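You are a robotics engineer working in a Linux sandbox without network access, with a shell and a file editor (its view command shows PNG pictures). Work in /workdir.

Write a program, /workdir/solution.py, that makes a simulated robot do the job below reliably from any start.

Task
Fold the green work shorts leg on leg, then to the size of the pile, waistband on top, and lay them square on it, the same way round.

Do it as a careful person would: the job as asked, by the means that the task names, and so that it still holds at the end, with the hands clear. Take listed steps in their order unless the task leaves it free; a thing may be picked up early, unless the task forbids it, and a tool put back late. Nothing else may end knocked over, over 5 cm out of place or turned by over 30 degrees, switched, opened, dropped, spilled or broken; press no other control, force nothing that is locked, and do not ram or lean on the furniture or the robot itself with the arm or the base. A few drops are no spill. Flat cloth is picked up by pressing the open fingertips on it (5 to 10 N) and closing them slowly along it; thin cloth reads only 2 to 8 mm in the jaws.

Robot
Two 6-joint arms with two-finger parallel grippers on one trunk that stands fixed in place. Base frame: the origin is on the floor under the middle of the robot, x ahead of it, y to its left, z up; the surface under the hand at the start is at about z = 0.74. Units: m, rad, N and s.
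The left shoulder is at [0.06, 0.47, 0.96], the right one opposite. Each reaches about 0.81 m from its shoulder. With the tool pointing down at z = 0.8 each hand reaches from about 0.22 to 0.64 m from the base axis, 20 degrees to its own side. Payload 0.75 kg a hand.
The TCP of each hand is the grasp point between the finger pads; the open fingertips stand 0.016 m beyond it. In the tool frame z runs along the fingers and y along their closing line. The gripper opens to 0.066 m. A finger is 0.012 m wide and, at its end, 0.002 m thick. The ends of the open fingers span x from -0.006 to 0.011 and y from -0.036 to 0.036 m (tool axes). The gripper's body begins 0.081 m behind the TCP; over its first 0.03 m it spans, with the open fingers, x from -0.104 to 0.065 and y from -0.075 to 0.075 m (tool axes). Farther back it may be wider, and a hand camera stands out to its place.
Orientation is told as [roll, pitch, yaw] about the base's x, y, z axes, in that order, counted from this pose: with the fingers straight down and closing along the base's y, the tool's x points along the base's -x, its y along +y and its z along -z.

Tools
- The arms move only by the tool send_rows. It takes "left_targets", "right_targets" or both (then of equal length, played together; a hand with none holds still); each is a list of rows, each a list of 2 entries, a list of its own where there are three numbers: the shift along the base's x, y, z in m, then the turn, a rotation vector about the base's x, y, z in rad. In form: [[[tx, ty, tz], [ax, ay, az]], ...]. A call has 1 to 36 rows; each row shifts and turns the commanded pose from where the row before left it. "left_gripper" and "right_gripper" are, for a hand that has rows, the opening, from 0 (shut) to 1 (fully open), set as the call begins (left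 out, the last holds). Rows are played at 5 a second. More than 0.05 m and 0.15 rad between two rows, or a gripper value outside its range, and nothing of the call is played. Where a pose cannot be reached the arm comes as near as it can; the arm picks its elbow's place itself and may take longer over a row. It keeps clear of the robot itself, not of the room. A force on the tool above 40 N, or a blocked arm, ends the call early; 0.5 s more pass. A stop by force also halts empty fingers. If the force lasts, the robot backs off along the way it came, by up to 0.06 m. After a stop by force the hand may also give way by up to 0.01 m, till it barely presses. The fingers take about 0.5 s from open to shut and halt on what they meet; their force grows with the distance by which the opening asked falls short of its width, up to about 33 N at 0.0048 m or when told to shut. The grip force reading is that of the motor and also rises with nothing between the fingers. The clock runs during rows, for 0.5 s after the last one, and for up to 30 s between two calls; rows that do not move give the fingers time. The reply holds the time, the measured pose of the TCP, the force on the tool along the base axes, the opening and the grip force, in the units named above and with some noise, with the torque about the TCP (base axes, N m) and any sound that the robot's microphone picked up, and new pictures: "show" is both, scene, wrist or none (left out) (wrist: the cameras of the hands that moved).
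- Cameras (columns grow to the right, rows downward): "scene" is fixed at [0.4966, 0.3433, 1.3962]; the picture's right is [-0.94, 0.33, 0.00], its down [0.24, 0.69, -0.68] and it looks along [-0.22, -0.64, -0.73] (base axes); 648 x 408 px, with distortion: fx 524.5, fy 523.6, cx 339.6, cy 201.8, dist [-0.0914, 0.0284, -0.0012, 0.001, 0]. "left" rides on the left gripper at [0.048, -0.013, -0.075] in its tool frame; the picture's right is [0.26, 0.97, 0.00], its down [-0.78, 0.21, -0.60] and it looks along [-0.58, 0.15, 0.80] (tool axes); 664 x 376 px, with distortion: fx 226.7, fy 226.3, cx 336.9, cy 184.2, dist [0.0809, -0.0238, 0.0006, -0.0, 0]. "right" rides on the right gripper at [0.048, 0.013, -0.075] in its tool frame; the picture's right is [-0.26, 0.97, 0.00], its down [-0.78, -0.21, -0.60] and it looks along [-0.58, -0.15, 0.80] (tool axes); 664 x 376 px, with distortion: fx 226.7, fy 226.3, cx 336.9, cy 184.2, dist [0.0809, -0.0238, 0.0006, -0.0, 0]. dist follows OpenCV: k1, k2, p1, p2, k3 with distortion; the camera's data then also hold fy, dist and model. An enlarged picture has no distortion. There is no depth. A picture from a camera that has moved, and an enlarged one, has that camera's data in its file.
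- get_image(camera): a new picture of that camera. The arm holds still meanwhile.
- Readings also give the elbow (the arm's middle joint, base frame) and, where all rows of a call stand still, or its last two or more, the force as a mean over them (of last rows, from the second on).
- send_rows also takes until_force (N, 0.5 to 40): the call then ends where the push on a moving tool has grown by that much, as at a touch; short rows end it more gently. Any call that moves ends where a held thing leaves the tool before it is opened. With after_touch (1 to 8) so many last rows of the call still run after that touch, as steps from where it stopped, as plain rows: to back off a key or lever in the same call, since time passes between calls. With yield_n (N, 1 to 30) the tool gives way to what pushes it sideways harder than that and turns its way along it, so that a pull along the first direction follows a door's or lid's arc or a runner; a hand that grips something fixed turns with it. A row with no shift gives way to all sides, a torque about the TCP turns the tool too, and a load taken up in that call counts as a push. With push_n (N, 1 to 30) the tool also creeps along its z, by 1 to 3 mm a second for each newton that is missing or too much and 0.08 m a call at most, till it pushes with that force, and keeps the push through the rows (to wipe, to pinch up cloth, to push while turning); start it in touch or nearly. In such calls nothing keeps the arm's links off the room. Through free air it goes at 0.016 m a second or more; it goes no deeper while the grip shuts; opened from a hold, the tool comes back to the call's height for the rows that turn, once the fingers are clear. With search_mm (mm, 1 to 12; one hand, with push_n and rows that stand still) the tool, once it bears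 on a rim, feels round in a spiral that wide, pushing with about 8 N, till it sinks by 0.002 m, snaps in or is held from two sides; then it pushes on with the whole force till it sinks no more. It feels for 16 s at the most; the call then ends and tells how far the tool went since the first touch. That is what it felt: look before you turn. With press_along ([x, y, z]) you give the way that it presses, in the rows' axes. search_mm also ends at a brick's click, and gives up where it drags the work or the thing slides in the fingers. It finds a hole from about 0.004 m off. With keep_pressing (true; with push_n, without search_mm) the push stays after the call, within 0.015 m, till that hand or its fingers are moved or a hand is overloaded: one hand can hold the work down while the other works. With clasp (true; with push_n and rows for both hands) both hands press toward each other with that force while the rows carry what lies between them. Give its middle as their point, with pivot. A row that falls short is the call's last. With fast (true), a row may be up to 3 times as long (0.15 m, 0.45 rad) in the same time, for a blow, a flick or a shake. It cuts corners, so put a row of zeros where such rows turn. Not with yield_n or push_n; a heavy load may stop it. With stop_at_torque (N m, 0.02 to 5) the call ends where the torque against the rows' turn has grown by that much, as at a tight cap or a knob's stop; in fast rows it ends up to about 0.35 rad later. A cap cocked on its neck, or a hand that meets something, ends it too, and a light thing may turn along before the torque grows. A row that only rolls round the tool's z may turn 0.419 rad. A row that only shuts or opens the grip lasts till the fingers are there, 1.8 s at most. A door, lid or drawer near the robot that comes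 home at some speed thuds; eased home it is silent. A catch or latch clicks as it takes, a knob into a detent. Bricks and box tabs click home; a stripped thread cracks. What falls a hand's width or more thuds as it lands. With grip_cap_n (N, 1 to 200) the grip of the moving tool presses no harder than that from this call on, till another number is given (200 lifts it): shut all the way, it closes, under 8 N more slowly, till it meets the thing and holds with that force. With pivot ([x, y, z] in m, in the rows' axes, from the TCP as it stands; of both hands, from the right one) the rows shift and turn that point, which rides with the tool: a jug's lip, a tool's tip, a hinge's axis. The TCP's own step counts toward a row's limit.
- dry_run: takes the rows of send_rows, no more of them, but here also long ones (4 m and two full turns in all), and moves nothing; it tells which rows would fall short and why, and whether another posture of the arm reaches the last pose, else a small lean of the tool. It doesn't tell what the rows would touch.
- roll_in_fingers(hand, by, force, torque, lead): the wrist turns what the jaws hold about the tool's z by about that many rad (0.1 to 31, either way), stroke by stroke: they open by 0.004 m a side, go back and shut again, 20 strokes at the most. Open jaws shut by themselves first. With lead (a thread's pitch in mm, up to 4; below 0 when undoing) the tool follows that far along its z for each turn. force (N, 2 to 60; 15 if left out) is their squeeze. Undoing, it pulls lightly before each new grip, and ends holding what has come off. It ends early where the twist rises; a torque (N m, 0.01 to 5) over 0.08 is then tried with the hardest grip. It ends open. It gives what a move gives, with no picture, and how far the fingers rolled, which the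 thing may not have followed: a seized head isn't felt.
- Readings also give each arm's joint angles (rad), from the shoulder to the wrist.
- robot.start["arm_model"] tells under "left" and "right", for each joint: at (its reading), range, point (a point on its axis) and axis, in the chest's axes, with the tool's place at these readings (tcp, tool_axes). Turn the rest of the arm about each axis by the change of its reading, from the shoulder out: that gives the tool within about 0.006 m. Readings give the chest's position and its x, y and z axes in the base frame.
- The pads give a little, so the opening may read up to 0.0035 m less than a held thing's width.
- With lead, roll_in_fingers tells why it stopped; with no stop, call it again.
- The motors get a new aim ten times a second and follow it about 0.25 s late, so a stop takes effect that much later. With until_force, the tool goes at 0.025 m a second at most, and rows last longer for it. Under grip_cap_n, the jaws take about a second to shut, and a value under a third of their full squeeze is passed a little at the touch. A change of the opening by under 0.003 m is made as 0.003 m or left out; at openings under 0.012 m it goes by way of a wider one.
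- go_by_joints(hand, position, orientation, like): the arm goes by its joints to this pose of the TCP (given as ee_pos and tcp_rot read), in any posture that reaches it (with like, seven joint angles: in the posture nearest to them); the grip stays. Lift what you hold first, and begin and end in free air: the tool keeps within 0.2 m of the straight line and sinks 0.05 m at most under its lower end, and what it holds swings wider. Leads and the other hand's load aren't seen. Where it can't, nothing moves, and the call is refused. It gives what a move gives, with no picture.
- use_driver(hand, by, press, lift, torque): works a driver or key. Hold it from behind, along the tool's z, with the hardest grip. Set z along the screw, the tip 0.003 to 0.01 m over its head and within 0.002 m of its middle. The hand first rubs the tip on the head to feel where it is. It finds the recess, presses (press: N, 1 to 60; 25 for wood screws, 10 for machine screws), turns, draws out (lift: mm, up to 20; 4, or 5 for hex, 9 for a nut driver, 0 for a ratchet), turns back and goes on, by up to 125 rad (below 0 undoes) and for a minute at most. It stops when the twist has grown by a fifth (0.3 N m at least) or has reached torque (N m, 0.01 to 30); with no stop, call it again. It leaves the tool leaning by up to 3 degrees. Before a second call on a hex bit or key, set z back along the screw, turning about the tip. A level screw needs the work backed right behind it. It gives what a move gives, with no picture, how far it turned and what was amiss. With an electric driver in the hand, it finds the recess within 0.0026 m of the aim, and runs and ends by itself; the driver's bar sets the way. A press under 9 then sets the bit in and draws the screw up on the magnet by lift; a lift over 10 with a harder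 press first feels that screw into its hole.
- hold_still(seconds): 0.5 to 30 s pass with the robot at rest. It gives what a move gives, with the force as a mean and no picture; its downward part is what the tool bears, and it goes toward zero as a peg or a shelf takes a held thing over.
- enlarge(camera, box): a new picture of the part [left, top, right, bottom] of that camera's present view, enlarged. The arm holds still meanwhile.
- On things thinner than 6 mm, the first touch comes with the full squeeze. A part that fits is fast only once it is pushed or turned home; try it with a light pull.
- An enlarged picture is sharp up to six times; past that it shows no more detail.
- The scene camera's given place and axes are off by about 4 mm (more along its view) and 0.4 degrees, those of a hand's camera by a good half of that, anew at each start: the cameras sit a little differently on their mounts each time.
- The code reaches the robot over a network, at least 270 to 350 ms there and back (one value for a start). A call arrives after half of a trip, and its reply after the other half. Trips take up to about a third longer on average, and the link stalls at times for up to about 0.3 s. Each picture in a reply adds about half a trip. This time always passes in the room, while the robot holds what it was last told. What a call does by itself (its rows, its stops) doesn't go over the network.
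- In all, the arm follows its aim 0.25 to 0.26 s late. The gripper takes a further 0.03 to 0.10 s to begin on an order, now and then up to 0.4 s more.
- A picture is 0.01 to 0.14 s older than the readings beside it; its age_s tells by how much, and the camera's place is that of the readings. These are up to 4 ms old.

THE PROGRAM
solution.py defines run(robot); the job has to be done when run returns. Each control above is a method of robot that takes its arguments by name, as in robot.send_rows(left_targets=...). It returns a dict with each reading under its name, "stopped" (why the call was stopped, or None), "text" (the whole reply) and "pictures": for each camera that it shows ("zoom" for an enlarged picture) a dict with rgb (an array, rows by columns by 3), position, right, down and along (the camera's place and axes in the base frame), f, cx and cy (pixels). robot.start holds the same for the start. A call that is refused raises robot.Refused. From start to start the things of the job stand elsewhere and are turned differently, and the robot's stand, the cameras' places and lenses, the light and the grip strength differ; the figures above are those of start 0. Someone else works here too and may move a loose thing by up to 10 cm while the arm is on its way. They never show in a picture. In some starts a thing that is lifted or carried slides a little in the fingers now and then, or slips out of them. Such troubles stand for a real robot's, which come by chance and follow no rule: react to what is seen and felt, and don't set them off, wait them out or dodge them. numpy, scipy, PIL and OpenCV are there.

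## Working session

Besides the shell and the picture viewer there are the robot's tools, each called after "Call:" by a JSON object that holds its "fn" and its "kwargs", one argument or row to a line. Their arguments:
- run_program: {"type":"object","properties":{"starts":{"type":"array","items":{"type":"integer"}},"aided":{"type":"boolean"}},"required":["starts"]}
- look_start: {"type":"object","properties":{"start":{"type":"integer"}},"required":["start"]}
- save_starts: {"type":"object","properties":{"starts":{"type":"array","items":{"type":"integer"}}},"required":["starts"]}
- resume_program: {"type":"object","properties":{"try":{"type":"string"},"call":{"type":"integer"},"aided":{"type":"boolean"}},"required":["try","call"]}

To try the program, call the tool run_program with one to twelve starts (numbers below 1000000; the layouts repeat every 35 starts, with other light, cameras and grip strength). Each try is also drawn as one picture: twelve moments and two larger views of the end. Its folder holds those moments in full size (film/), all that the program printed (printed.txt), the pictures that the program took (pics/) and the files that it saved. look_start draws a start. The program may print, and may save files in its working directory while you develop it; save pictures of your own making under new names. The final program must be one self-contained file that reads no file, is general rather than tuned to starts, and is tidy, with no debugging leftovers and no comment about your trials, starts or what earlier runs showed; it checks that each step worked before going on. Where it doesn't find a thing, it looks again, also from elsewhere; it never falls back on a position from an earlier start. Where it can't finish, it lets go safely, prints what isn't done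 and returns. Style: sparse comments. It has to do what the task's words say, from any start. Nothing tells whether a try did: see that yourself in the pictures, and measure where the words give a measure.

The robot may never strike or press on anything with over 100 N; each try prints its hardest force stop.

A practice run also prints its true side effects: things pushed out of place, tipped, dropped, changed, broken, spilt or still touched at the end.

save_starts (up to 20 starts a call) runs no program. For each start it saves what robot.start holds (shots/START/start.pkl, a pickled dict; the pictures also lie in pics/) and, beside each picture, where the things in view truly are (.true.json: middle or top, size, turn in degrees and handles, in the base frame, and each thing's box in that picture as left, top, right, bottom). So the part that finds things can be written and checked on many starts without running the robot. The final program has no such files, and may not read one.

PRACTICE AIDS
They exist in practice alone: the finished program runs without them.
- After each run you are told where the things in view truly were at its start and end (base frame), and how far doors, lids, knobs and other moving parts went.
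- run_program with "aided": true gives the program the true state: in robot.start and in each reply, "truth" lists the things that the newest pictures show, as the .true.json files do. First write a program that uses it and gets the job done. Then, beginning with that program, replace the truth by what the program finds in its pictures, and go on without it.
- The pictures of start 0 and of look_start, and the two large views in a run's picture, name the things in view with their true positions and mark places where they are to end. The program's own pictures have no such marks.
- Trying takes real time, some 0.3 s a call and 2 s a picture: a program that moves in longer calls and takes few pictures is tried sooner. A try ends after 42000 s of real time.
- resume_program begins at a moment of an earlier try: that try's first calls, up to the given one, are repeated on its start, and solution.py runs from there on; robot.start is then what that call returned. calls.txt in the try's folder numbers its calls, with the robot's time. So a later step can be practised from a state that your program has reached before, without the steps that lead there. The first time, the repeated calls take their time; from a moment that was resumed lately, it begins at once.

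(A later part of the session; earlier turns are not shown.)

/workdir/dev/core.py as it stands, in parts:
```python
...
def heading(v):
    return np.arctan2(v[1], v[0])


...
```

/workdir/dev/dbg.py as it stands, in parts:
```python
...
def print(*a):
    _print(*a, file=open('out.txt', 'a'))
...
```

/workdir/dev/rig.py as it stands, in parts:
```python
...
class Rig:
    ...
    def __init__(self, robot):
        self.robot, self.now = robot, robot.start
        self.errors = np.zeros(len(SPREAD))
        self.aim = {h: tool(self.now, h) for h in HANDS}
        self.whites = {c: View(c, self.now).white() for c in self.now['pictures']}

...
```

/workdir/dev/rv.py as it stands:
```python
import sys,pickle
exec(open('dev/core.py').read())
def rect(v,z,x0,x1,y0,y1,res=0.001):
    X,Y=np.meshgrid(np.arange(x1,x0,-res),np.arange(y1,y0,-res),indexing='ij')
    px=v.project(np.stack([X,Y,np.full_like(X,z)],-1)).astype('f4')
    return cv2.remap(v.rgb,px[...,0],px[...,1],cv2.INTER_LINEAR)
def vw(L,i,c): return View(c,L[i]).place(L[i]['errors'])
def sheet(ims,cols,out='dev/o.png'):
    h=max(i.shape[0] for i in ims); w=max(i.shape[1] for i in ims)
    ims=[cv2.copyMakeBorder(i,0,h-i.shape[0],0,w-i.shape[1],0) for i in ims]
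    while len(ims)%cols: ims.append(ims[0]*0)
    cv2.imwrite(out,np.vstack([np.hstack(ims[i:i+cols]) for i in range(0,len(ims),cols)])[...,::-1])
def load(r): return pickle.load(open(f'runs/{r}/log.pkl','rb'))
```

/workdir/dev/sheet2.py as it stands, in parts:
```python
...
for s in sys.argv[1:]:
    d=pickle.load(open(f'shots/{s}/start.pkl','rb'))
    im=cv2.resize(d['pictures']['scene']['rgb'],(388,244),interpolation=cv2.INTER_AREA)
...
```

View /workdir/dev/o.png

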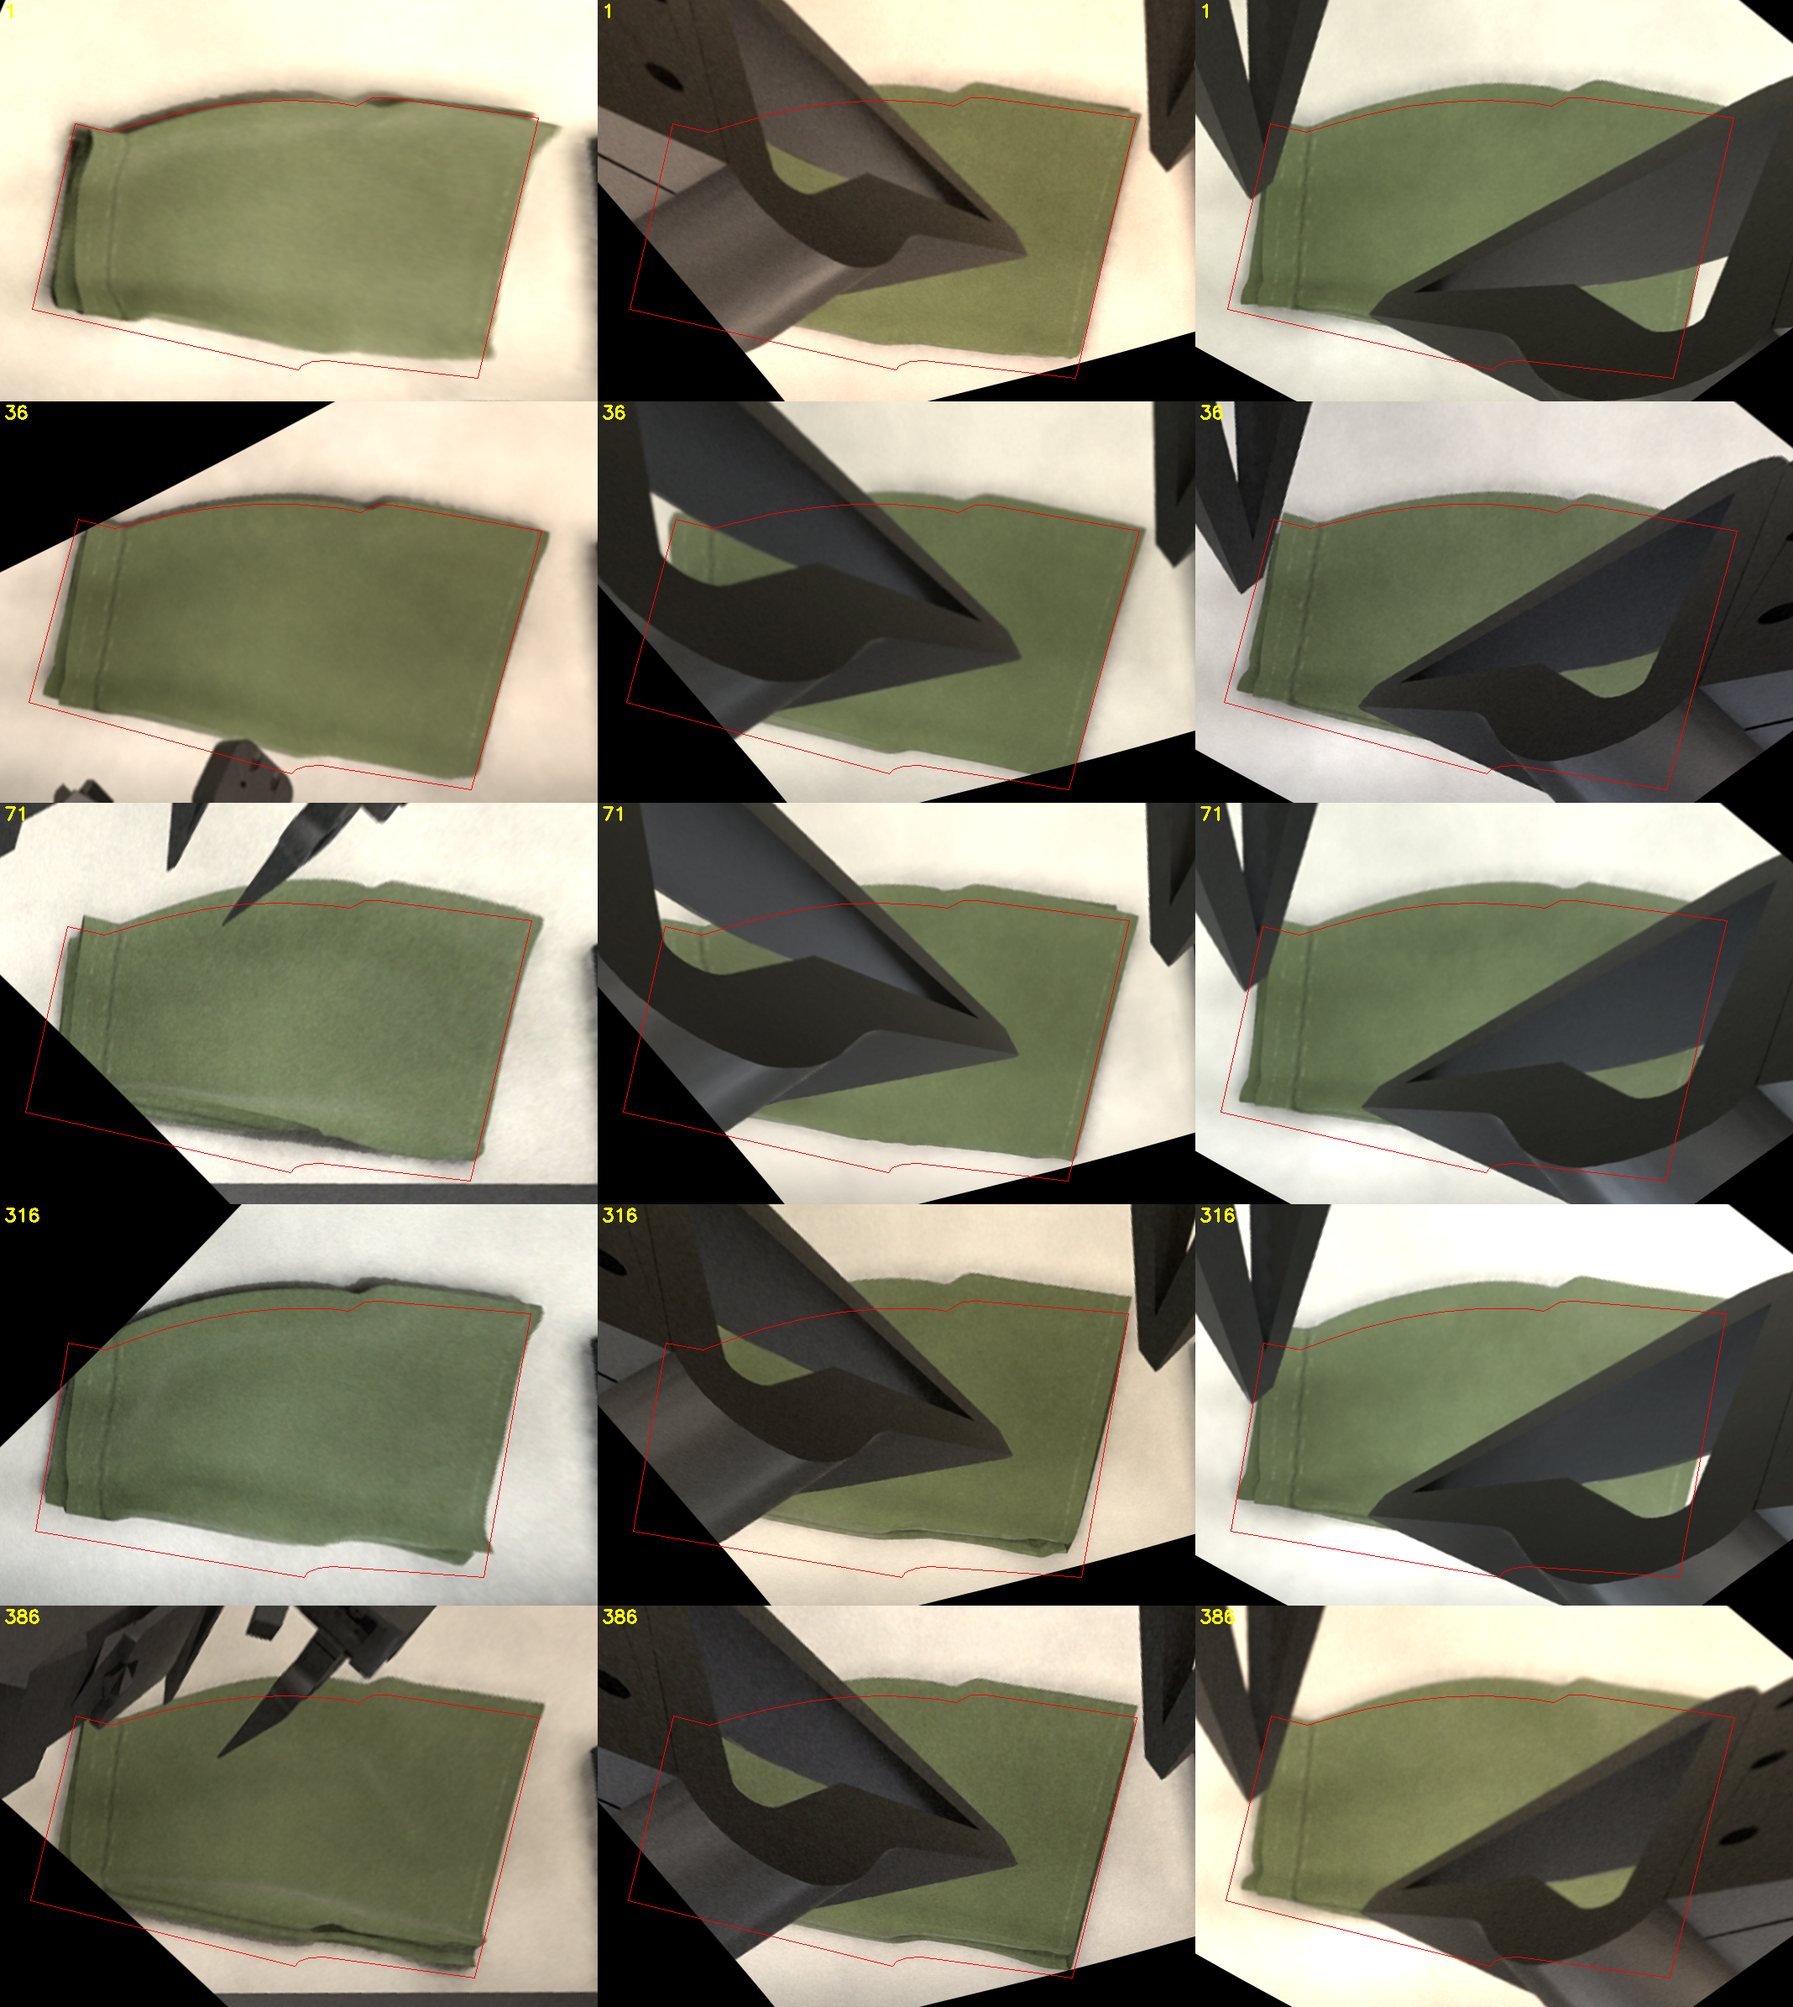

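```bash
cd /workdir; grep -l "left the tool" runs/*/out.txt runs/*/printed.txt runs/*/calls.txt 2>/dev/null; grep -h "left the tool" runs/*/out.txt | cut -c1-200; cat runs/015_start386/out.txt | cut -c1-190; cat runs/015_start386/printed.txt | cut -c1-400 | head -20
```

```text
runs/011_start106/out.txt
runs/015_start71/out.txt
[14 fold1<run] t=27.4 wall=883 stopped in row 4 (right hand): the held thing left the tool; the commanded pose is now the measured one ['stopped in row 4 (right hand): the held thing left the tool; th
[15 overlap<fold1] t=29.3 wall=622 stopped in row 1 (right hand): the held thing left the tool; the commanded pose is now the measured one ['stopped in row 1 (right hand): the held thing left the tool
{'kind': 'push', 'way': 'side', 'o': 1.0, 'c': 0.11}
[1 survey<run] t=2.6 wall=8  
    l [0.359 0.249 0.936] [-49.7  -9.5  -1. ] err [-1. -1.  6.] [ 1.  -0.5 -0.1] F [0.6, -1.5, 4.5] Tx 0.09 w 0.0661
    r [ 0.358 -0.102  0.933] [ 49.7 -10.3   1. ] err [-2. -2.  3.] [-1.   0.3  0.1] F [-6.1, -6.8, 0.3] Tx -0.07 w 0.0661
    T [[0.223, 0.39, 0.746], [0.238, -0.244, 0.746], [0.714, -0.114, 0.747], [0.704, 0.279, 0.751]] neck [0.71, 0.085, 0.742] top 0.759 open 1.0
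cal [[0.2283 0.074  0.0293]
 [0.2283 0.0739 0.0292]] [ 0.0013 -0.0017  0.001   0.0239  0.0118 -0.0038 -0.0005  0.0033  0.0027] [-0.002  -0.003   0.002   0.0398  0.0394 -0.0369  0.0007 -0.0038  0.0041]
[2 hover<stroke] t=5.7 wall=15  
    l [0.461 0.281 0.773] [-10.4   0.4  -0.6] err [-2. -0.  6.] [ 0.6 -0.4  0.3] F [2.4, -1.0, 3.4] Tx -0.06 w 0.0
    r [ 0.452 -0.118  0.775] [-9.7  0.4  0.6] err [-2.  1.  8.] [-0.6 -0.4 -0.4] F [2.6, 3.6, 3.7] Tx 0.16 w 0.0
[3 press<stroke] t=7.6 wall=82  
    l [0.461 0.281 0.745] [-10.    0.2  -0.2] err [-1.  1. -1.] [ 0.2 -0.2 -0.2] F [-7.3, 3.3, 10.4] Tx 0.02 w 0.0
    r [ 0.452 -0.12   0.746] [-10.1   0.2   0.2] err [-2. -1. -0.] [-0.2 -0.2 -0.1] F [-13.0, -11.6, 10.4] Tx 0.06 w 0.0
[4 stroke<slide] t=9.1 wall=165  
    l [0.386 0.295 0.745] [10.5  0.6 -0.3] err [ 6. -0.  8.] [ 0.3 -0.6 -0.3] F [10.8, -3.6, 5.7] Tx -0.07 w 0.0
    r [ 0.509 -0.085  0.746] [9.7 1.3 1. ] err [-2. -2.  8.] [-0.1  0.1  0.5] F [-18.3, -16.4, 8.6] Tx -0.06 w 0.0
[5 rise<stroke] t=10.5 wall=229  
    l [0.374 0.3   0.813] [10.6 -1.2  1.3] err [-6.  5. -4.] [-1.3  1.2 -0.5] F [0.1, 0.1, -7.5] Tx 0.19 w 0.0
    r [ 0.503 -0.09   0.792] [10.  -1.3 -0.7] err [ -8.  -7. -26.] [1.6 2.8 0.2] F [-3.1, -2.8, -6.1] Tx -0.1 w 0.0
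    T [[0.148, 0.347, 0.744], [0.346, -0.269, 0.742], [0.747, -0.002, 0.745], [0.617, 0.37, 0.75]] neck [0.682, 0.186, 0.742] top 0.757 open 1.0
[6 hover<stroke] t=12.6 wall=233  
    l [0.279 0.236 0.778] [18.7  0.3 -0.2] err [ 2. -0. 11.] [ 0.2 -0.3  0. ] F [1.9, -1.2, 4.7] Tx -0.22 w 0.0
    r [ 0.391 -0.102  0.774] [18.1  0.1 -0.1] err [ 1. -3.  7.] [ 0.1 -0.1  0.6] F [4.6, 3.9, 3.4] Tx 0.08 w 0.0
[7 press<stroke] t=14.6 wall=278  
    l [0.277 0.235 0.745] [19.   0.1 -0.1] err [ 1. -1. -1.] [ 0.1 -0.1 -0.3] F [1.2, 0.4, 12.2] Tx 0.05 w 0.0
    r [ 0.39  -0.101  0.746] [18.8 -0.1  0.2] err [-0. -1. -0.] [-0.2  0.1 -0.2] F [-5.6, -9.0, 11.7] Tx 0.09 w 0.0
[8 stroke<overlap] t=16.3 wall=336  
    l [0.292 0.188 0.745] [19.3  0.1  0.2] err [-2.  4.  8.] [-0.2 -0.1 -0.6] F [-5.1, 8.7, 8.0] Tx 0.21 w 0.0
    r [ 0.374 -0.052  0.745] [18.9 -0.2 -0. ] err [ 1. -4.  7.] [ 0.   0.2 -0.2] F [-8.1, -15.5, 6.7] Tx -0.18 w 0.0
[9 rise<stroke] t=17.6 wall=369  
    l [0.288 0.19  0.811] [18.9 -0.7  2.3] err [-6.  6. -7.] [-2.3  0.7 -0.3] F [-0.3, -0.2, -6.0] Tx 0.16 w 0.0
    r [ 0.367 -0.055  0.797] [18.9 -2.4 -1.5] err [ -5.  -8. -20.] [ 1.5  2.4 -0.2] F [-1.4, -2.8, -6.6] Tx -0.09 w 0.0
    T [[0.132, 0.278, 0.742], [0.304, -0.224, 0.742], [0.745, -0.003, 0.745], [0.616, 0.37, 0.75]] neck [0.682, 0.186, 0.742] top 0.757 open 0.96
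[10 overlap<fold1] t=20.3 wall=375  
    l [0.639 0.174 0.859] [ 17.4  14.6 -14. ] err [-7. -0. -1.] [-1.1  0.6 -0.5] F [-18.7, 8.7, -0.9] Tx 0.08 w 0.0655
[11 hover<pinch] t=22.0 wall=379  
    r [0.262 0.039 0.779] [19.2 -0.3 -0.4] err [ 1. -2.  9.] [ 0.4  0.3 -0.5] F [-1.2, -3.6, 3.2] Tx 0.14 w 0.0661
    T [[0.132, 0.278, 0.742], [0.304, -0.224, 0.742], [0.745, -0.003, 0.745], [0.616, 0.37, 0.75]] neck [0.682, 0.186, 0.742] top 0.757 open 0.96
[12 press<pinch] t=24.1 wall=404  
    r [0.263 0.045 0.745] [18.2  0.7  0.7] err [ 2.  3. -4.] [-0.7 -0.7  0.4] F [0.3, -0.7, 17.3] Tx 0.81 w 0.0661
[13 level<pinch] t=25.4 wall=442  
    r [0.262 0.045 0.745] [18.3  0.7  0.2] err [1. 3. 8.] [-1.  -0.7  0.3] F [-4.4, -14.7, 10.3] Tx -0.1 w 0.0661
[14 stay<pinch] t=31.3 wall=725  
    r [0.262 0.045 0.745] [18.3  0.7  0.2] err [1. 4. 8.] [-1.  -0.7  0.3] F [1.4, -1.0, 10.5] Tx 0.07 w 0.0045
    T [[0.133, 0.26, 0.753], [0.294, -0.211, 0.749], [0.742, -0.004, 0.745], [0.614, 0.369, 0.751]] neck [0.682, 0.186, 0.742] top 0.763 open 0.94
== hem 0.0045
[15 hover<pinch] t=33.4 wall=806  
    l [0.644 0.176 0.771] [18.6 40.2 -0.9] err [-2.  2.  4.] [-0.5  0.5 -0.1] F [0.7, -0.4, 4.0] Tx -0.27 w 0.0655
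    T [[0.133, 0.26, 0.753], [0.294, -0.211, 0.749], [0.742, -0.004, 0.745], [0.614, 0.369, 0.751]] neck [0.682, 0.186, 0.742] top 0.763 open 0.94
[16 press<pinch] t=35.4 wall=894  
    l [0.65  0.173 0.749] [17.5 42.  -0.9] err [ 4. -1.  3.] [ 0.3 -1.2  0.7] F [-13.0, 7.9, 15.3] Tx -0.63 w 0.0658
[17 stay<pinch] t=38.3 wall=1015  
    l [0.651 0.171 0.749] [17.9 42.2 -1.6] err [ 5. -3.  8.] [ 0.5 -1.4  0. ] F [-12.1, 9.2, 11.7] Tx 0.34 w 0.005
    T [[0.15, 0.27, 0.753], [0.303, -0.21, 0.748], [0.741, 0.016, 0.745], [0.638, 0.333, 0.749]] neck [0.68, 0.177, 0.774] top 0.778 open 0.88
[18 fold1<run] t=40.2 wall=1100  
    l [0.655 0.183 0.821] [25.  31.1 -3.8] err [ -7.  -2. -41.] [-2.4  1.3  1.8] F [-1.5, -0.7, -7.0] Tx 0.27 w 0.0048
    r [ 0.297 -0.01   0.842] [28.7 -1.3 -1.3] err [ -4.   1. -20.] [0.7 1.3 0.3] F [9.4, 18.2, -4.2] Tx -0.24 w 0.0042
    T [[0.156, 0.156, 0.756], [0.332, -0.212, 0.746], [0.744, 0.059, 0.744], [0.621, 0.313, 0.749]] neck [0.686, 0.197, 0.837] top 0.853 open 0.74
== lifted 0.0042
[19 fold1<run] t=43.7 wall=1196  
    l [0.636 0.175 1.025] [ 84.3  -9.6 -30.1] err [  4.  -7. -37.] [-2.8 -1.8  0.6] F [8.8, -5.6, -2.0] Tx 0.28 w 0.0048
    r [ 0.573 -0.22   1.059] [ 80.6  10.3 -12.1] err [-2.  4. -3.] [-1.6  0.1  0.4] F [-5.0, -1.6, -0.4] Tx -0.17 w 0.0042
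    T [[0.576, -0.289, 0.808], [0.62, -0.291, 0.813], [0.67, 0.19, 0.856], [0.635, 0.192, 0.853]] neck [0.642, 0.209, 1.014] top 1.068 open 0.15
[20 fold1<run] t=47.3 wall=1325  
    l [0.323 0.225 0.753] [82.   0.9  9.5] err [ 8. -1.  1.] [ 0.5 -0.9 -0. ] F [10.7, -3.9, 9.2] Tx -0.07 w 0.0048
    r [ 0.261 -0.177  0.759] [82.1  0.5 10.5] err [3. 3. 7.] [-0.5 -0.5 -0.1] F [3.3, 2.2, 3.8] Tx -0.05 w 0.0042
    T [[0.484, -0.253, 0.741], [0.505, -0.255, 0.757], [0.493, 0.236, 0.761], [0.48, 0.232, 0.744]] neck [0.327, 0.263, 0.755] top 0.774 open 0.48
[21 stay<fold1] t=49.8 wall=1412  
    l [0.323 0.225 0.753] [82.1  0.7  9.3] err [ 8. -1.  1.] [ 0.7 -0.6 -0.1] F [0.7, -1.2, 4.5] Tx 0.39 w 0.0521
    r [ 0.26  -0.177  0.758] [82.   0.5 10.5] err [2. 3. 6.] [-0.5 -0.5  0. ] F [1.8, 0.0, -0.2] Tx -0.06 w 0.0532
[22 fold1<run] t=54.2 wall=1456  
    l [0.321 0.199 0.965] [-44.5 -16.8  -0.4] err [  1.  -1. -15.] [ 0.5  1.8 -0.4] F [0.2, 0.5, -6.4] Tx 0.06 w 0.0526
    r [ 0.357 -0.198  0.98 ] [ 30.2 -15.2   0.8] err [-3.  2.  0.] [-0.8  0.2 -0.4] F [-13.1, -10.2, -5.2] Tx -0.08 w 0.0532
    T [[0.484, -0.253, 0.741], [0.509, -0.256, 0.754], [0.502, 0.23, 0.758], [0.486, 0.228, 0.743]] neck [0.32, 0.266, 0.755] top 0.77 open 0.5
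== fold2 [ 0.2351 -0.2064  1.3931] 0.20648870898437865
[23 fold2<run] t=59.2 wall=1466  
    l [0.302 0.034 0.846] [170.5   1.2  -1.1] err [ 1.  2. -4.] [ 1.1 -1.2 -0.8] F [-7.0, 12.3, -0.2] Tx -0.22 w 0.0658
    r [ 0.516 -0.098  0.857] [-10.3  11.2  -0.2] err [-4. -1. -3.] [ 0.2  0.2 -0.1] F [-13.9, -14.6, 0.2] Tx 0.04 w 0.0661
[24 hover<pinch] t=60.8 wall=1479  
    l [ 0.3   -0.006  0.765] [170.1  -4.4  -1. ] err [-1.  2. -4.] [ 1.  -1.3 -0.3] F [-4.9, 10.1, 2.3] Tx 0.01 w 0.0658
    r [ 0.518 -0.048  0.769] [-10.3  20.5   0.3] err [-1.  0.  0.] [-0.2 -0.2  0.1] F [0.4, -0.6, 3.6] Tx 0.2 w 0.0661
    T [[0.484, -0.253, 0.741], [0.509, -0.256, 0.754], [0.502, 0.23, 0.758], [0.486, 0.228, 0.743]] neck [0.32, 0.266, 0.755] top 0.77 open 0.5
[25 press<pinch] t=63.1 wall=1571  
    l [ 0.305 -0.013  0.748] [169.4  -6.7   0.6] err [ 4. -5. -0.] [-0.6  1.   0.2] F [-0.6, 1.4, 13.8] Tx 0.58 w 0.0658
    r [ 0.521 -0.045  0.752] [-9.9 21.2  0.3] err [2. 2. 4.] [-0.3 -0.9 -0.3] F [-11.4, -11.5, 14.3] Tx 0.56 w 0.0661
[26 level<pinch] t=64.3 wall=1629  
    l [ 0.305 -0.013  0.748] [169.4  -6.8   0.2] err [ 3. -5.  8.] [-0.9  1.1  0.3] F [-5.7, 12.0, 10.0] Tx -0.16 w 0.0658
    r [ 0.522 -0.045  0.752] [-9.9 21.2  0.5] err [2. 3. 8.] [-0.7 -0.9 -0.3] F [-3.9, -5.4, 11.4] Tx 0.39 w 0.0661
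[27 stay<pinch] t=70.2 wall=1938  
    l [ 0.304 -0.014  0.748] [169.3  -6.8   0.1] err [ 3. -6.  8.] [-0.8  1.2  0.4] F [-1.1, 4.6, 9.0] Tx -0.11 w 0.0067
    r [ 0.523 -0.044  0.753] [-10.1  21.2   0.7] err [3. 4. 9.] [-0.9 -0.9 -0. ] F [-8.1, -10.9, 8.7] Tx -0.33 w 0.0062
    T [[0.501, -0.226, 0.741], [0.526, -0.227, 0.755], [0.499, 0.21, 0.762], [0.486, 0.208, 0.744]] neck [0.316, 0.247, 0.757] top 0.772 open 0.45
[28 fold2<run] t=73.3 wall=2115  
    l [0.433 0.112 0.946] [142.3 -15.2 -19.1] err [  0.  -4. -21.] [-0.6 -2.5  0.6] F [11.0, -13.7, -0.4] Tx -0.04 w 0.0064
    r [ 0.6   -0.023  0.934] [-37.2   6.5  35.2] err [ -4.   4. -33.] [ 2.9  0.3 -0.8] F [-0.5, 0.2, -3.7] Tx 0.33 w 0.0062
    T [[0.593, -0.019, 0.741], [0.59, -0.054, 0.745], [0.578, 0.14, 0.754], [0.562, 0.136, 0.742]] neck [0.396, 0.18, 0.755] top 0.967 open 0.12
[29 fold2<run] t=76.6 wall=2258  
    l [ 0.288 -0.059  0.76 ] [140.    0.2  -0.1] err [ 3.  1. -2.] [ 0.1 -0.2  0. ] F [-2.9, 10.1, 4.0] Tx 0.27 w 0.0067
    r [ 0.454 -0.196  0.757] [-40.    0.3   0.1] err [-1.  7. -5.] [-0.1 -0.3 -0. ] F [8.6, 8.0, 1.9] Tx -0.3 w 0.0053
    T [[0.567, -0.074, 0.757], [0.564, -0.103, 0.742], [0.571, 0.035, 0.762], [0.56, 0.041, 0.745]] neck [0.433, 0.161, 0.757] top 0.785 open 0.29
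[30 stay<fold2] t=79.0 wall=2361  
    l [ 0.288 -0.059  0.759] [140.    0.2  -0.1] err [ 3.  1. -3.] [ 0.1 -0.2  0. ] F [5.1, -12.1, -0.9] Tx 0.15 w 0.0524
[31 fold2<run] t=83.7 wall=2529  
    l [ 0.359 -0.005  0.997] [-81.6   3.    8.5] err [-1. -5. -3.] [0.3 1.5 0.7] F [-11.4, 19.0, -7.5] Tx -0.03 w 0.0661
    r [ 0.453 -0.198  0.758] [-40.    0.1  -0. ] err [-2.  5. -4.] [ 0.  -0.1  0. ] F [6.1, 5.3, 1.5] Tx -0.27 w 0.0053
    T [[0.567, -0.075, 0.757], [0.563, -0.104, 0.742], [0.572, 0.034, 0.762], [0.56, 0.04, 0.745]] neck [0.434, 0.161, 0.757] top 0.782 open 0.3
[32 fold2<run] t=86.2 wall=2619  
    r [ 0.453 -0.313  0.81 ] [-42.7  -0.4  -1.5] err [ -5.   3. -15.] [ 1.5  0.4 -0.3] F [13.8, 6.7, -5.7] Tx 0.13 w 0.0053
    l [ 0.36  -0.004  0.997] [-81.    2.9   8.8] err [ 0. -4. -3.] [-0.   1.7  0.2] F [-10.2, 18.6, -6.9] Tx -0.05 w 0.0661
    T [[0.572, -0.21, 0.752], [0.567, -0.237, 0.741], [0.581, -0.095, 0.762], [0.57, -0.089, 0.745]] neck [0.446, 0.035, 0.757] top 0.832 open 0.29
[33 fold2<run] t=88.5 wall=2688  
    r [ 0.43  -0.425  0.814] [-49.9  -0.8  -1.2] err [ -3.   7. -11.] [ 1.3  0.8 -0.5] F [12.9, 3.7, -4.2] Tx 0.14 w 0.0053
    l [ 0.361 -0.004  0.997] [-81.    3.    8.9] err [ 1. -4. -3.] [-0.1  1.6  0.2] F [-7.8, 13.7, -5.2] Tx -0.02 w 0.0661
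    T [[0.559, -0.329, 0.754], [0.548, -0.353, 0.741], [0.583, -0.22, 0.761], [0.572, -0.213, 0.744]] neck [0.464, -0.075, 0.757] top 0.835 open 0.28
[34 fold2<run] t=90.7 wall=2758  
    r [ 0.365 -0.528  0.807] [-62.5  -1.   -0.9] err [-2.  8. -6.] [ 1.   1.  -0.5] F [13.2, 0.2, -5.2] Tx 0.09 w 0.0053
    l [ 0.361 -0.005  0.997] [-81.    3.    8.9] err [ 1. -5. -3.] [-0.1  1.6  0.2] F [-7.0, 12.7, -4.5] Tx 0.01 w 0.0661
    T [[0.516, -0.458, 0.79], [0.508, -0.473, 0.765], [0.566, -0.37, 0.757], [0.554, -0.361, 0.743]] neck [0.496, -0.196, 0.756] top 0.828 open 0.29
[35 fold2<run] t=93.0 wall=2839  
    r [ 0.253 -0.597  0.794] [-81.7  -0.6  -0.4] err [ 2.  6. -1.] [ 0.4  0.6 -0.3] F [10.5, -3.2, -4.9] Tx 0.14 w 0.0053
    l [ 0.361 -0.005  0.997] [-81.    3.    8.9] err [ 1. -5. -3.] [-0.1  1.6  0.2] F [-6.0, 10.8, -3.1] Tx 0.01 w 0.0661
    T [[0.419, -0.574, 0.797], [0.414, -0.583, 0.773], [0.5, -0.506, 0.789], [0.498, -0.488, 0.774]] neck [0.492, -0.318, 0.792] top 0.815 open 0.29
[36 stay<fold2] t=94.8 wall=2887  
    r [ 0.251 -0.598  0.793] [-82.   -0.4  -0.6] err [-1.  6. -2.] [ 0.6  0.4 -0. ] F [8.3, -3.2, -5.9] Tx 0.2 w 0.0532
[37 fold2<run] t=98.4 wall=2923  
    r [ 0.329 -0.477  1.03 ] [ -0.9 -22.9   0.6] err [-1.  3. -0.] [-0.9 -0.   0.6] F [-10.8, -0.3, -6.2] Tx -0.05 w 0.0661
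    l [ 0.361 -0.005  0.996] [-80.9   2.9   8.9] err [ 1. -5. -4.] [-0.1  1.7  0.1] F [-4.2, 7.4, -2.3] Tx -0.0 w 0.0661
    T [[0.419, -0.574, 0.797], [0.414, -0.584, 0.773], [0.499, -0.506, 0.789], [0.498, -0.489, 0.774]] neck [0.492, -0.318, 0.791] top 0.807 open 0.3
```

```bash
cd /workdir; cat > /tmp/c.py <<'EOF'
exec(open('dev/rv.py').read())
import json,glob
A=[]
for s in range(35):
    st=pickle.load(open(f'shots/{s}/start.pkl','rb'))
    T={}
    for f in glob.glob(f'shots/{s}/pics/*.true.json'):
        for t in json.load(open(f))['things']: T[t['name']+str(t['centre'][2]>0.757)]=t
    if s==0: print(T)
    print(s,[(k[:9],t['centre'][:2],t.get('yaw_deg',t.get('turn'))) for k,t in T.items() if not k.startswith('green')])
    im=cv2.resize(st['pictures']['scene']['rgb'],None,fx=0.5,fy=0.5,interpolation=cv2.INTER_AREA).copy()
    cv2.putText(im,str(s),(5,20),0,0.7,(255,255,0),2); A.append(im)
sheet(A,6)
EOF
python3 /tmp/c.py | cut -c1-900 | head -8
cat > /tmp/d.py <<'EOF'
import pickle,glob,numpy as np
for f in sorted(glob.glob('runs/*/log.pkl')):
    try: L=pickle.load(open(f,'rb'))
    except Exception as e: continue
    seen={}
    for i,r in enumerate(L):
        for t in r.get('truth') or []:
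            if not t['name'].startswith('green'): seen.setdefault(t['name']+str(t['centre'][2]>0.757),[]).append((i,t['centre'][:2]))
    out=[(k,v[0],v[-1]) for k,v in seen.items() if np.linalg.norm(np.subtract(v[0][1],v[-1][1]))>0.004]
    if out: print(f,out)
EOF
python3 /tmp/d.py
```

```text
{'green work shortsFalse': {'name': 'green work shorts', 'centre': [0.468, -0.08, 0.743], 'corners': [[0.23, -0.397, 0.746], [0.709, -0.279, 0.747], [0.709, 0.114, 0.751], [0.23, 0.237, 0.746]], 'top_z': 0.758, 'own_corners': [[0.23, 0.237, 0.746], [0.23, -0.397, 0.746], [0.709, -0.279, 0.747], [0.709, 0.114, 0.751]], 'lies_open': 1.0, 'neck': [0.71, -0.08, 0.742], 'box': [-10, -12, 546, 259]}}
0 []
1 [('folded wo', [0.356, -0.491], None)]
2 []
3 []
4 []
5 [('folded wo', [0.479, -0.518], None), ('folded wo', [0.455, -0.512], None)]
6 []Traceback (most recent call last):
  File "/tmp/d.py", line 7, in <module>
    for t in r.get('truth') or []:
             ^^^^^
AttributeError: 'tuple' object has no attribute 'get'
```

View /workdir/dev/o.png

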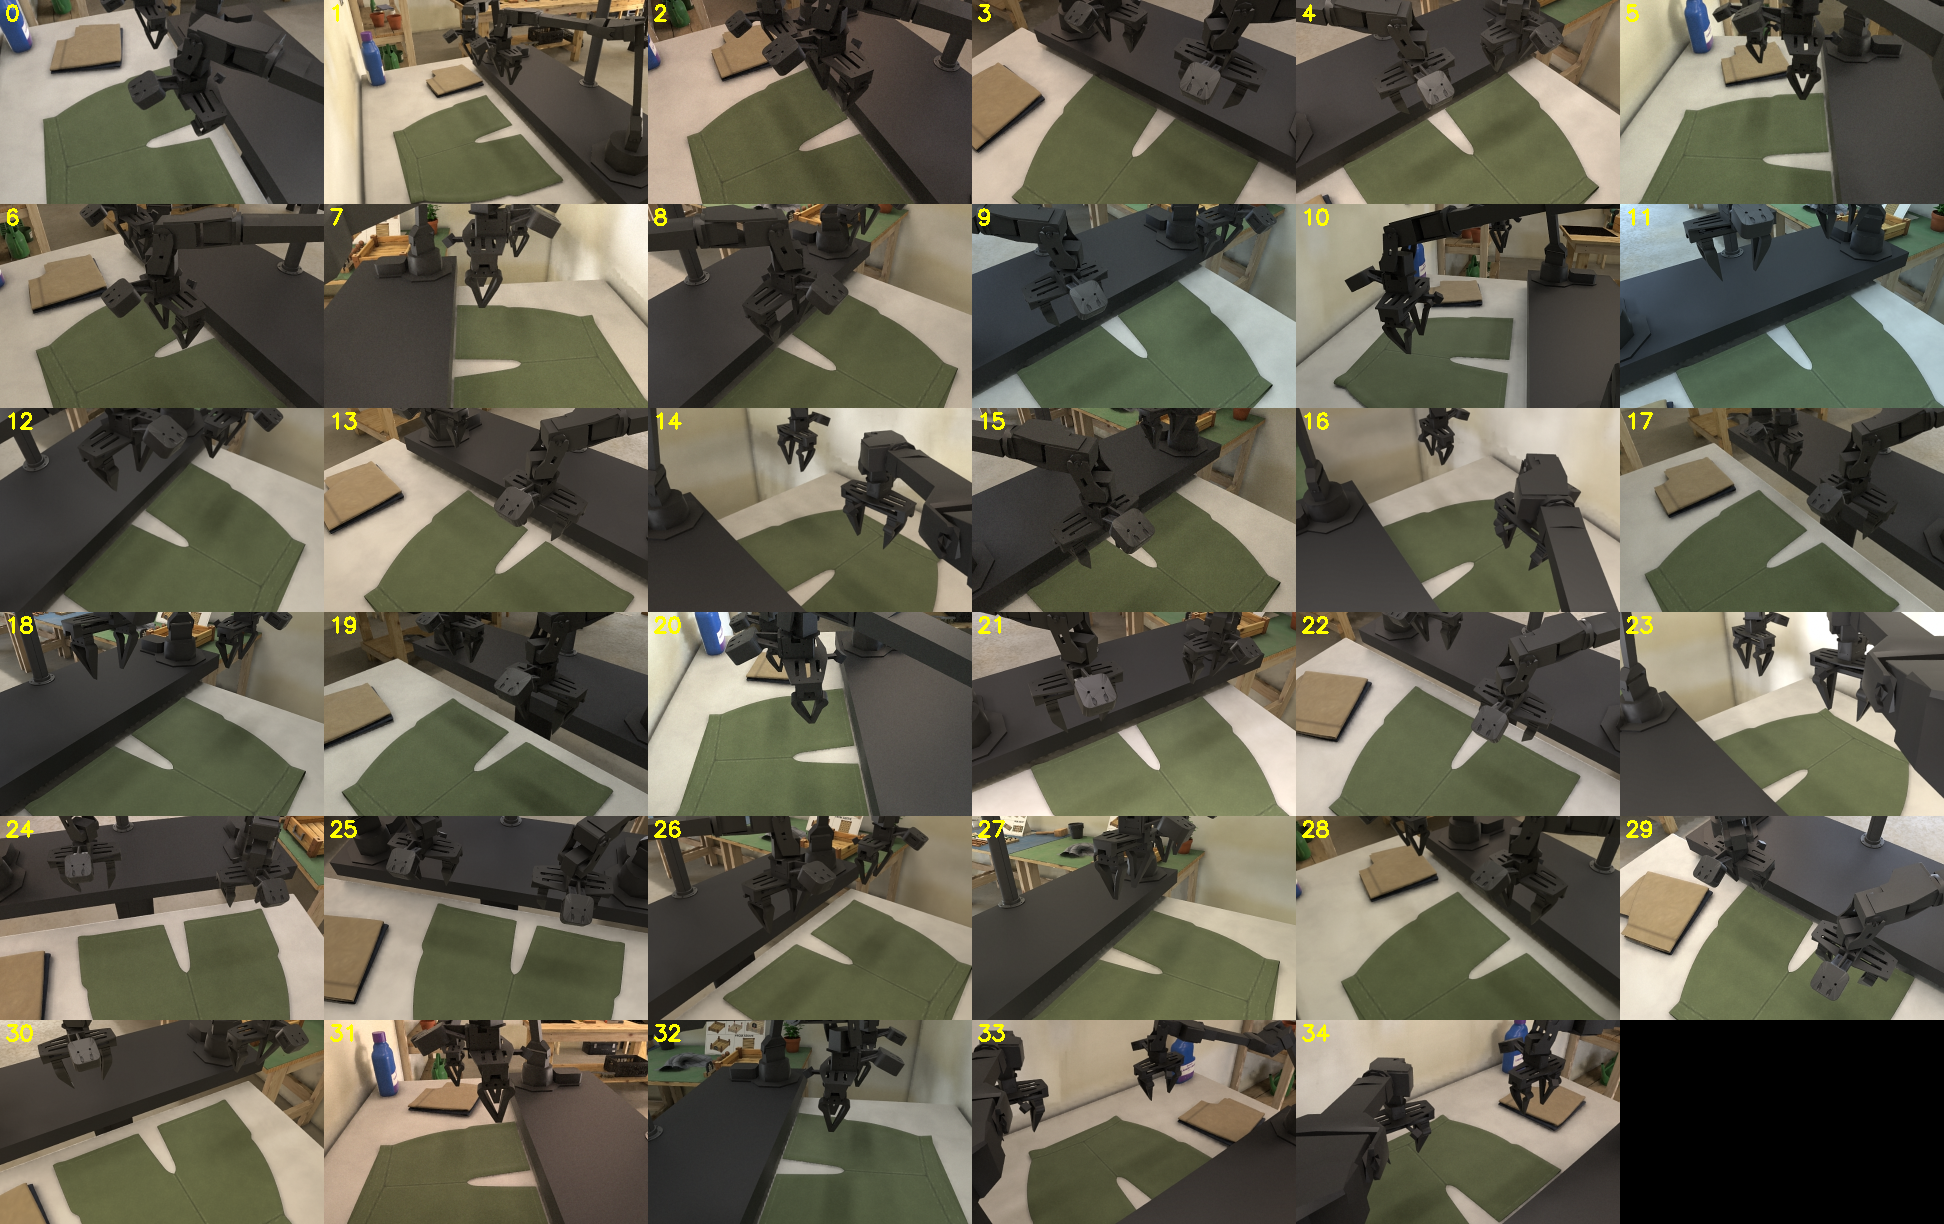

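```bash
cd /workdir; sed -i 's/for t in r.get(.truth.) or \[\]:/for t in (r.get("truth") if isinstance(r,dict) else None) or []:/' /tmp/d.py; python3 /tmp/d.py | cut -c1-250
cat > /tmp/c.py <<'EOF'
exec(open('dev/rv.py').read())
import json,glob
for s in range(35):
    T={}
    for f in glob.glob(f'shots/{s}/pics/*.true.json'):
        for t in json.load(open(f))['things']: T[t['name']+str(t['centre'][2]>0.757)]=t
    g=T['green work shortsFalse']; c=np.array(g['own_corners'])[:,:2]; h=(c[0]+c[1])/2
    print(s,h.round(3),round(np.degrees(heading(g['neck'][:2]-h)),1),[(k[:6],t['centre'][:2],t.get('yaw')) for k,t in T.items() if not k.startswith('green')])
    if s==5: keep=T
print(keep)
EOF
python3 /tmp/c.py | cut -c1-1200
```

```text
runs/015_start211/log.pkl [('folded work shortsTrue', (0, [0.356, -0.491]), (43, [0.343, -0.503])), ('folded work shortsFalse', (0, [0.338, -0.49]), (43, [0.325, -0.503]))]
runs/015_start351/log.pkl [('folded work shortsTrue', (0, [0.356, -0.491]), (37, [0.309, -0.549])), ('folded work shortsFalse', (0, [0.338, -0.49]), (37, [0.3, -0.542]))]
0 [ 0.23 -0.08] 0.0 []
1 [0.23  0.073] 1.4 [('folded', [0.356, -0.491], -82.0)]
2 [0.18 0.02] -0.0 []
3 [0.18 0.02] -0.0 []
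4 [ 0.18 -0.03] 0.0 []
5 [0.18 0.02] -0.0 [('folded', [0.479, -0.518], -70.0), ('folded', [0.455, -0.512], -72.0)]
6 [0.18 0.02] -0.0 []
7 [0.18 0.02] -0.0 []
8 [0.18 0.02] -0.0 []
9 [0.18 0.02] -0.0 []
10 [0.23 0.12] 0.0 []
11 [ 0.18 -0.03] 0.0 []
12 [0.18 0.07] 0.0 []
13 [0.21  0.096] -3.4 []
14 [0.18 0.02] -0.0 []
15 [ 0.18 -0.03] 0.0 [('folded', [0.388, -0.557], -86.0), ('folded', [0.369, -0.558], -89.0)]
16 [0.18 0.07] 0.0 [('folded', [0.387, -0.466], -68.0), ('folded', [0.362, -0.46], -71.0)]
17 [0.28 0.12] 0.0 []
18 [0.18 0.02] -0.0 []
19 [0.28 0.12] 0.0 []
20 [0.18 0.02] -0.0 [('folded', [0.394, -0.504], -101.0), ('folded', [0.38, -0.493], -104.0)]
21 [ 0.18 -0.03] 0.0 []
22 [0.23 0.07] 0.0 []
23 [ 0.18 -0.03] 0.0 []
24 [0.28 0.12] 0.0 [('folded', [0.466, -0.44], -88.0), ('folded', [0.446, -0.443], -91.0)]
25 [0.223 0.139] -2.4 []
26 [0.231 0.141] -1.9 [('folded', [0.39, -0.453], -90.0), ('folded', [0.37, -0.455], -93.0)]
27 [0.18 0.02] -0.0 []
28 [0.232 0.024] -0.5 [('folded', [0.352, -0.577], -97.0), ('folded', [0.334, -0.568], -99.0)]
29 [0.18 0.02] -0.0 [('folded', [0.449, -0.499], -73.0)]
30 [0.23 0.07] 0.0 []
31 [0.18 0.02] -0.0 [('folded', [0.438, -0.55], -106.0), ('folded', [0.428, -0.535], -109.0)]
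32 [0.18 0.02] -0.0 []
33 [0.18 0.12] 0.0 []
34 [0.218 0.121] -0.2 []
{'green work shortsFalse': {'name': 'green work shorts', 'centre': [0.418, 0.02, 0.743], 'corners': [[0.18, -0.297, 0.746], [0.659, -0.179, 0.747], [0.659, 0.214, 0.751], [0.18, 0.337, 0.746]], 'top_z': 0.758, 'own_corners': [[0.18, 0.337, 0.746], [0.18, -0.297, 0.746], [0.659, -0.179, 0.747], [0.659, 0.214, 0.751]], 'lies_open': 1.0, 'neck': [0.66, 0.02, 0.742], 'box': [47, -12, 538, 237]}, 'folded work shortsTrue': {'name': 'folded work shorts', 'centre': [0.479, -0.518, 0.764], 'size': [0.317, 0.278, 0.016], 'yaw': -70.0, 'tilt': 0, 'foot_top_z': [0.756, 0.772], 'box': [-10, 49, 68, 140]}, 'folded work shortsFalse': {'name': 'folded work shorts', 'centre': [0.455, -0.512, 0.748], 'size': [0.317, 0.278, 0.016], 'yaw': -72.0, 'tilt': 0, 'foot_top_z': [0.737, 0.758], 'box': [-10, 27, 80, 137]}}
```

```bash
cd /workdir; cat > /tmp/c.py <<'EOF'
exec(open('dev/rv.py').read())
L=load('015_start386')
A=[pickle.load(open(f'shots/{s}/start.pkl','rb'))['pictures']['right']['rgb'] for s in (0,24,31)]
for i,c in [(9,'right'),(10,'right'),(13,'right'),(17,'right'),(14,'left'),(21,'right'),(21,'left'),(30,'left'),(31,'left'),(33,'left'),(34,'left'),(31,'right'),(33,'right'),(34,'right'),(36,'right')]:
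    if c in L[i]['pictures']:
        im=L[i]['pictures'][c]['rgb'].copy(); cv2.putText(im,f'{i+1} {c}',(5,20),0,0.7,(255,255,0),2); A.append(im)
sheet(A,3)
EOF
python3 /tmp/c.py
```

```text
(no output)
```

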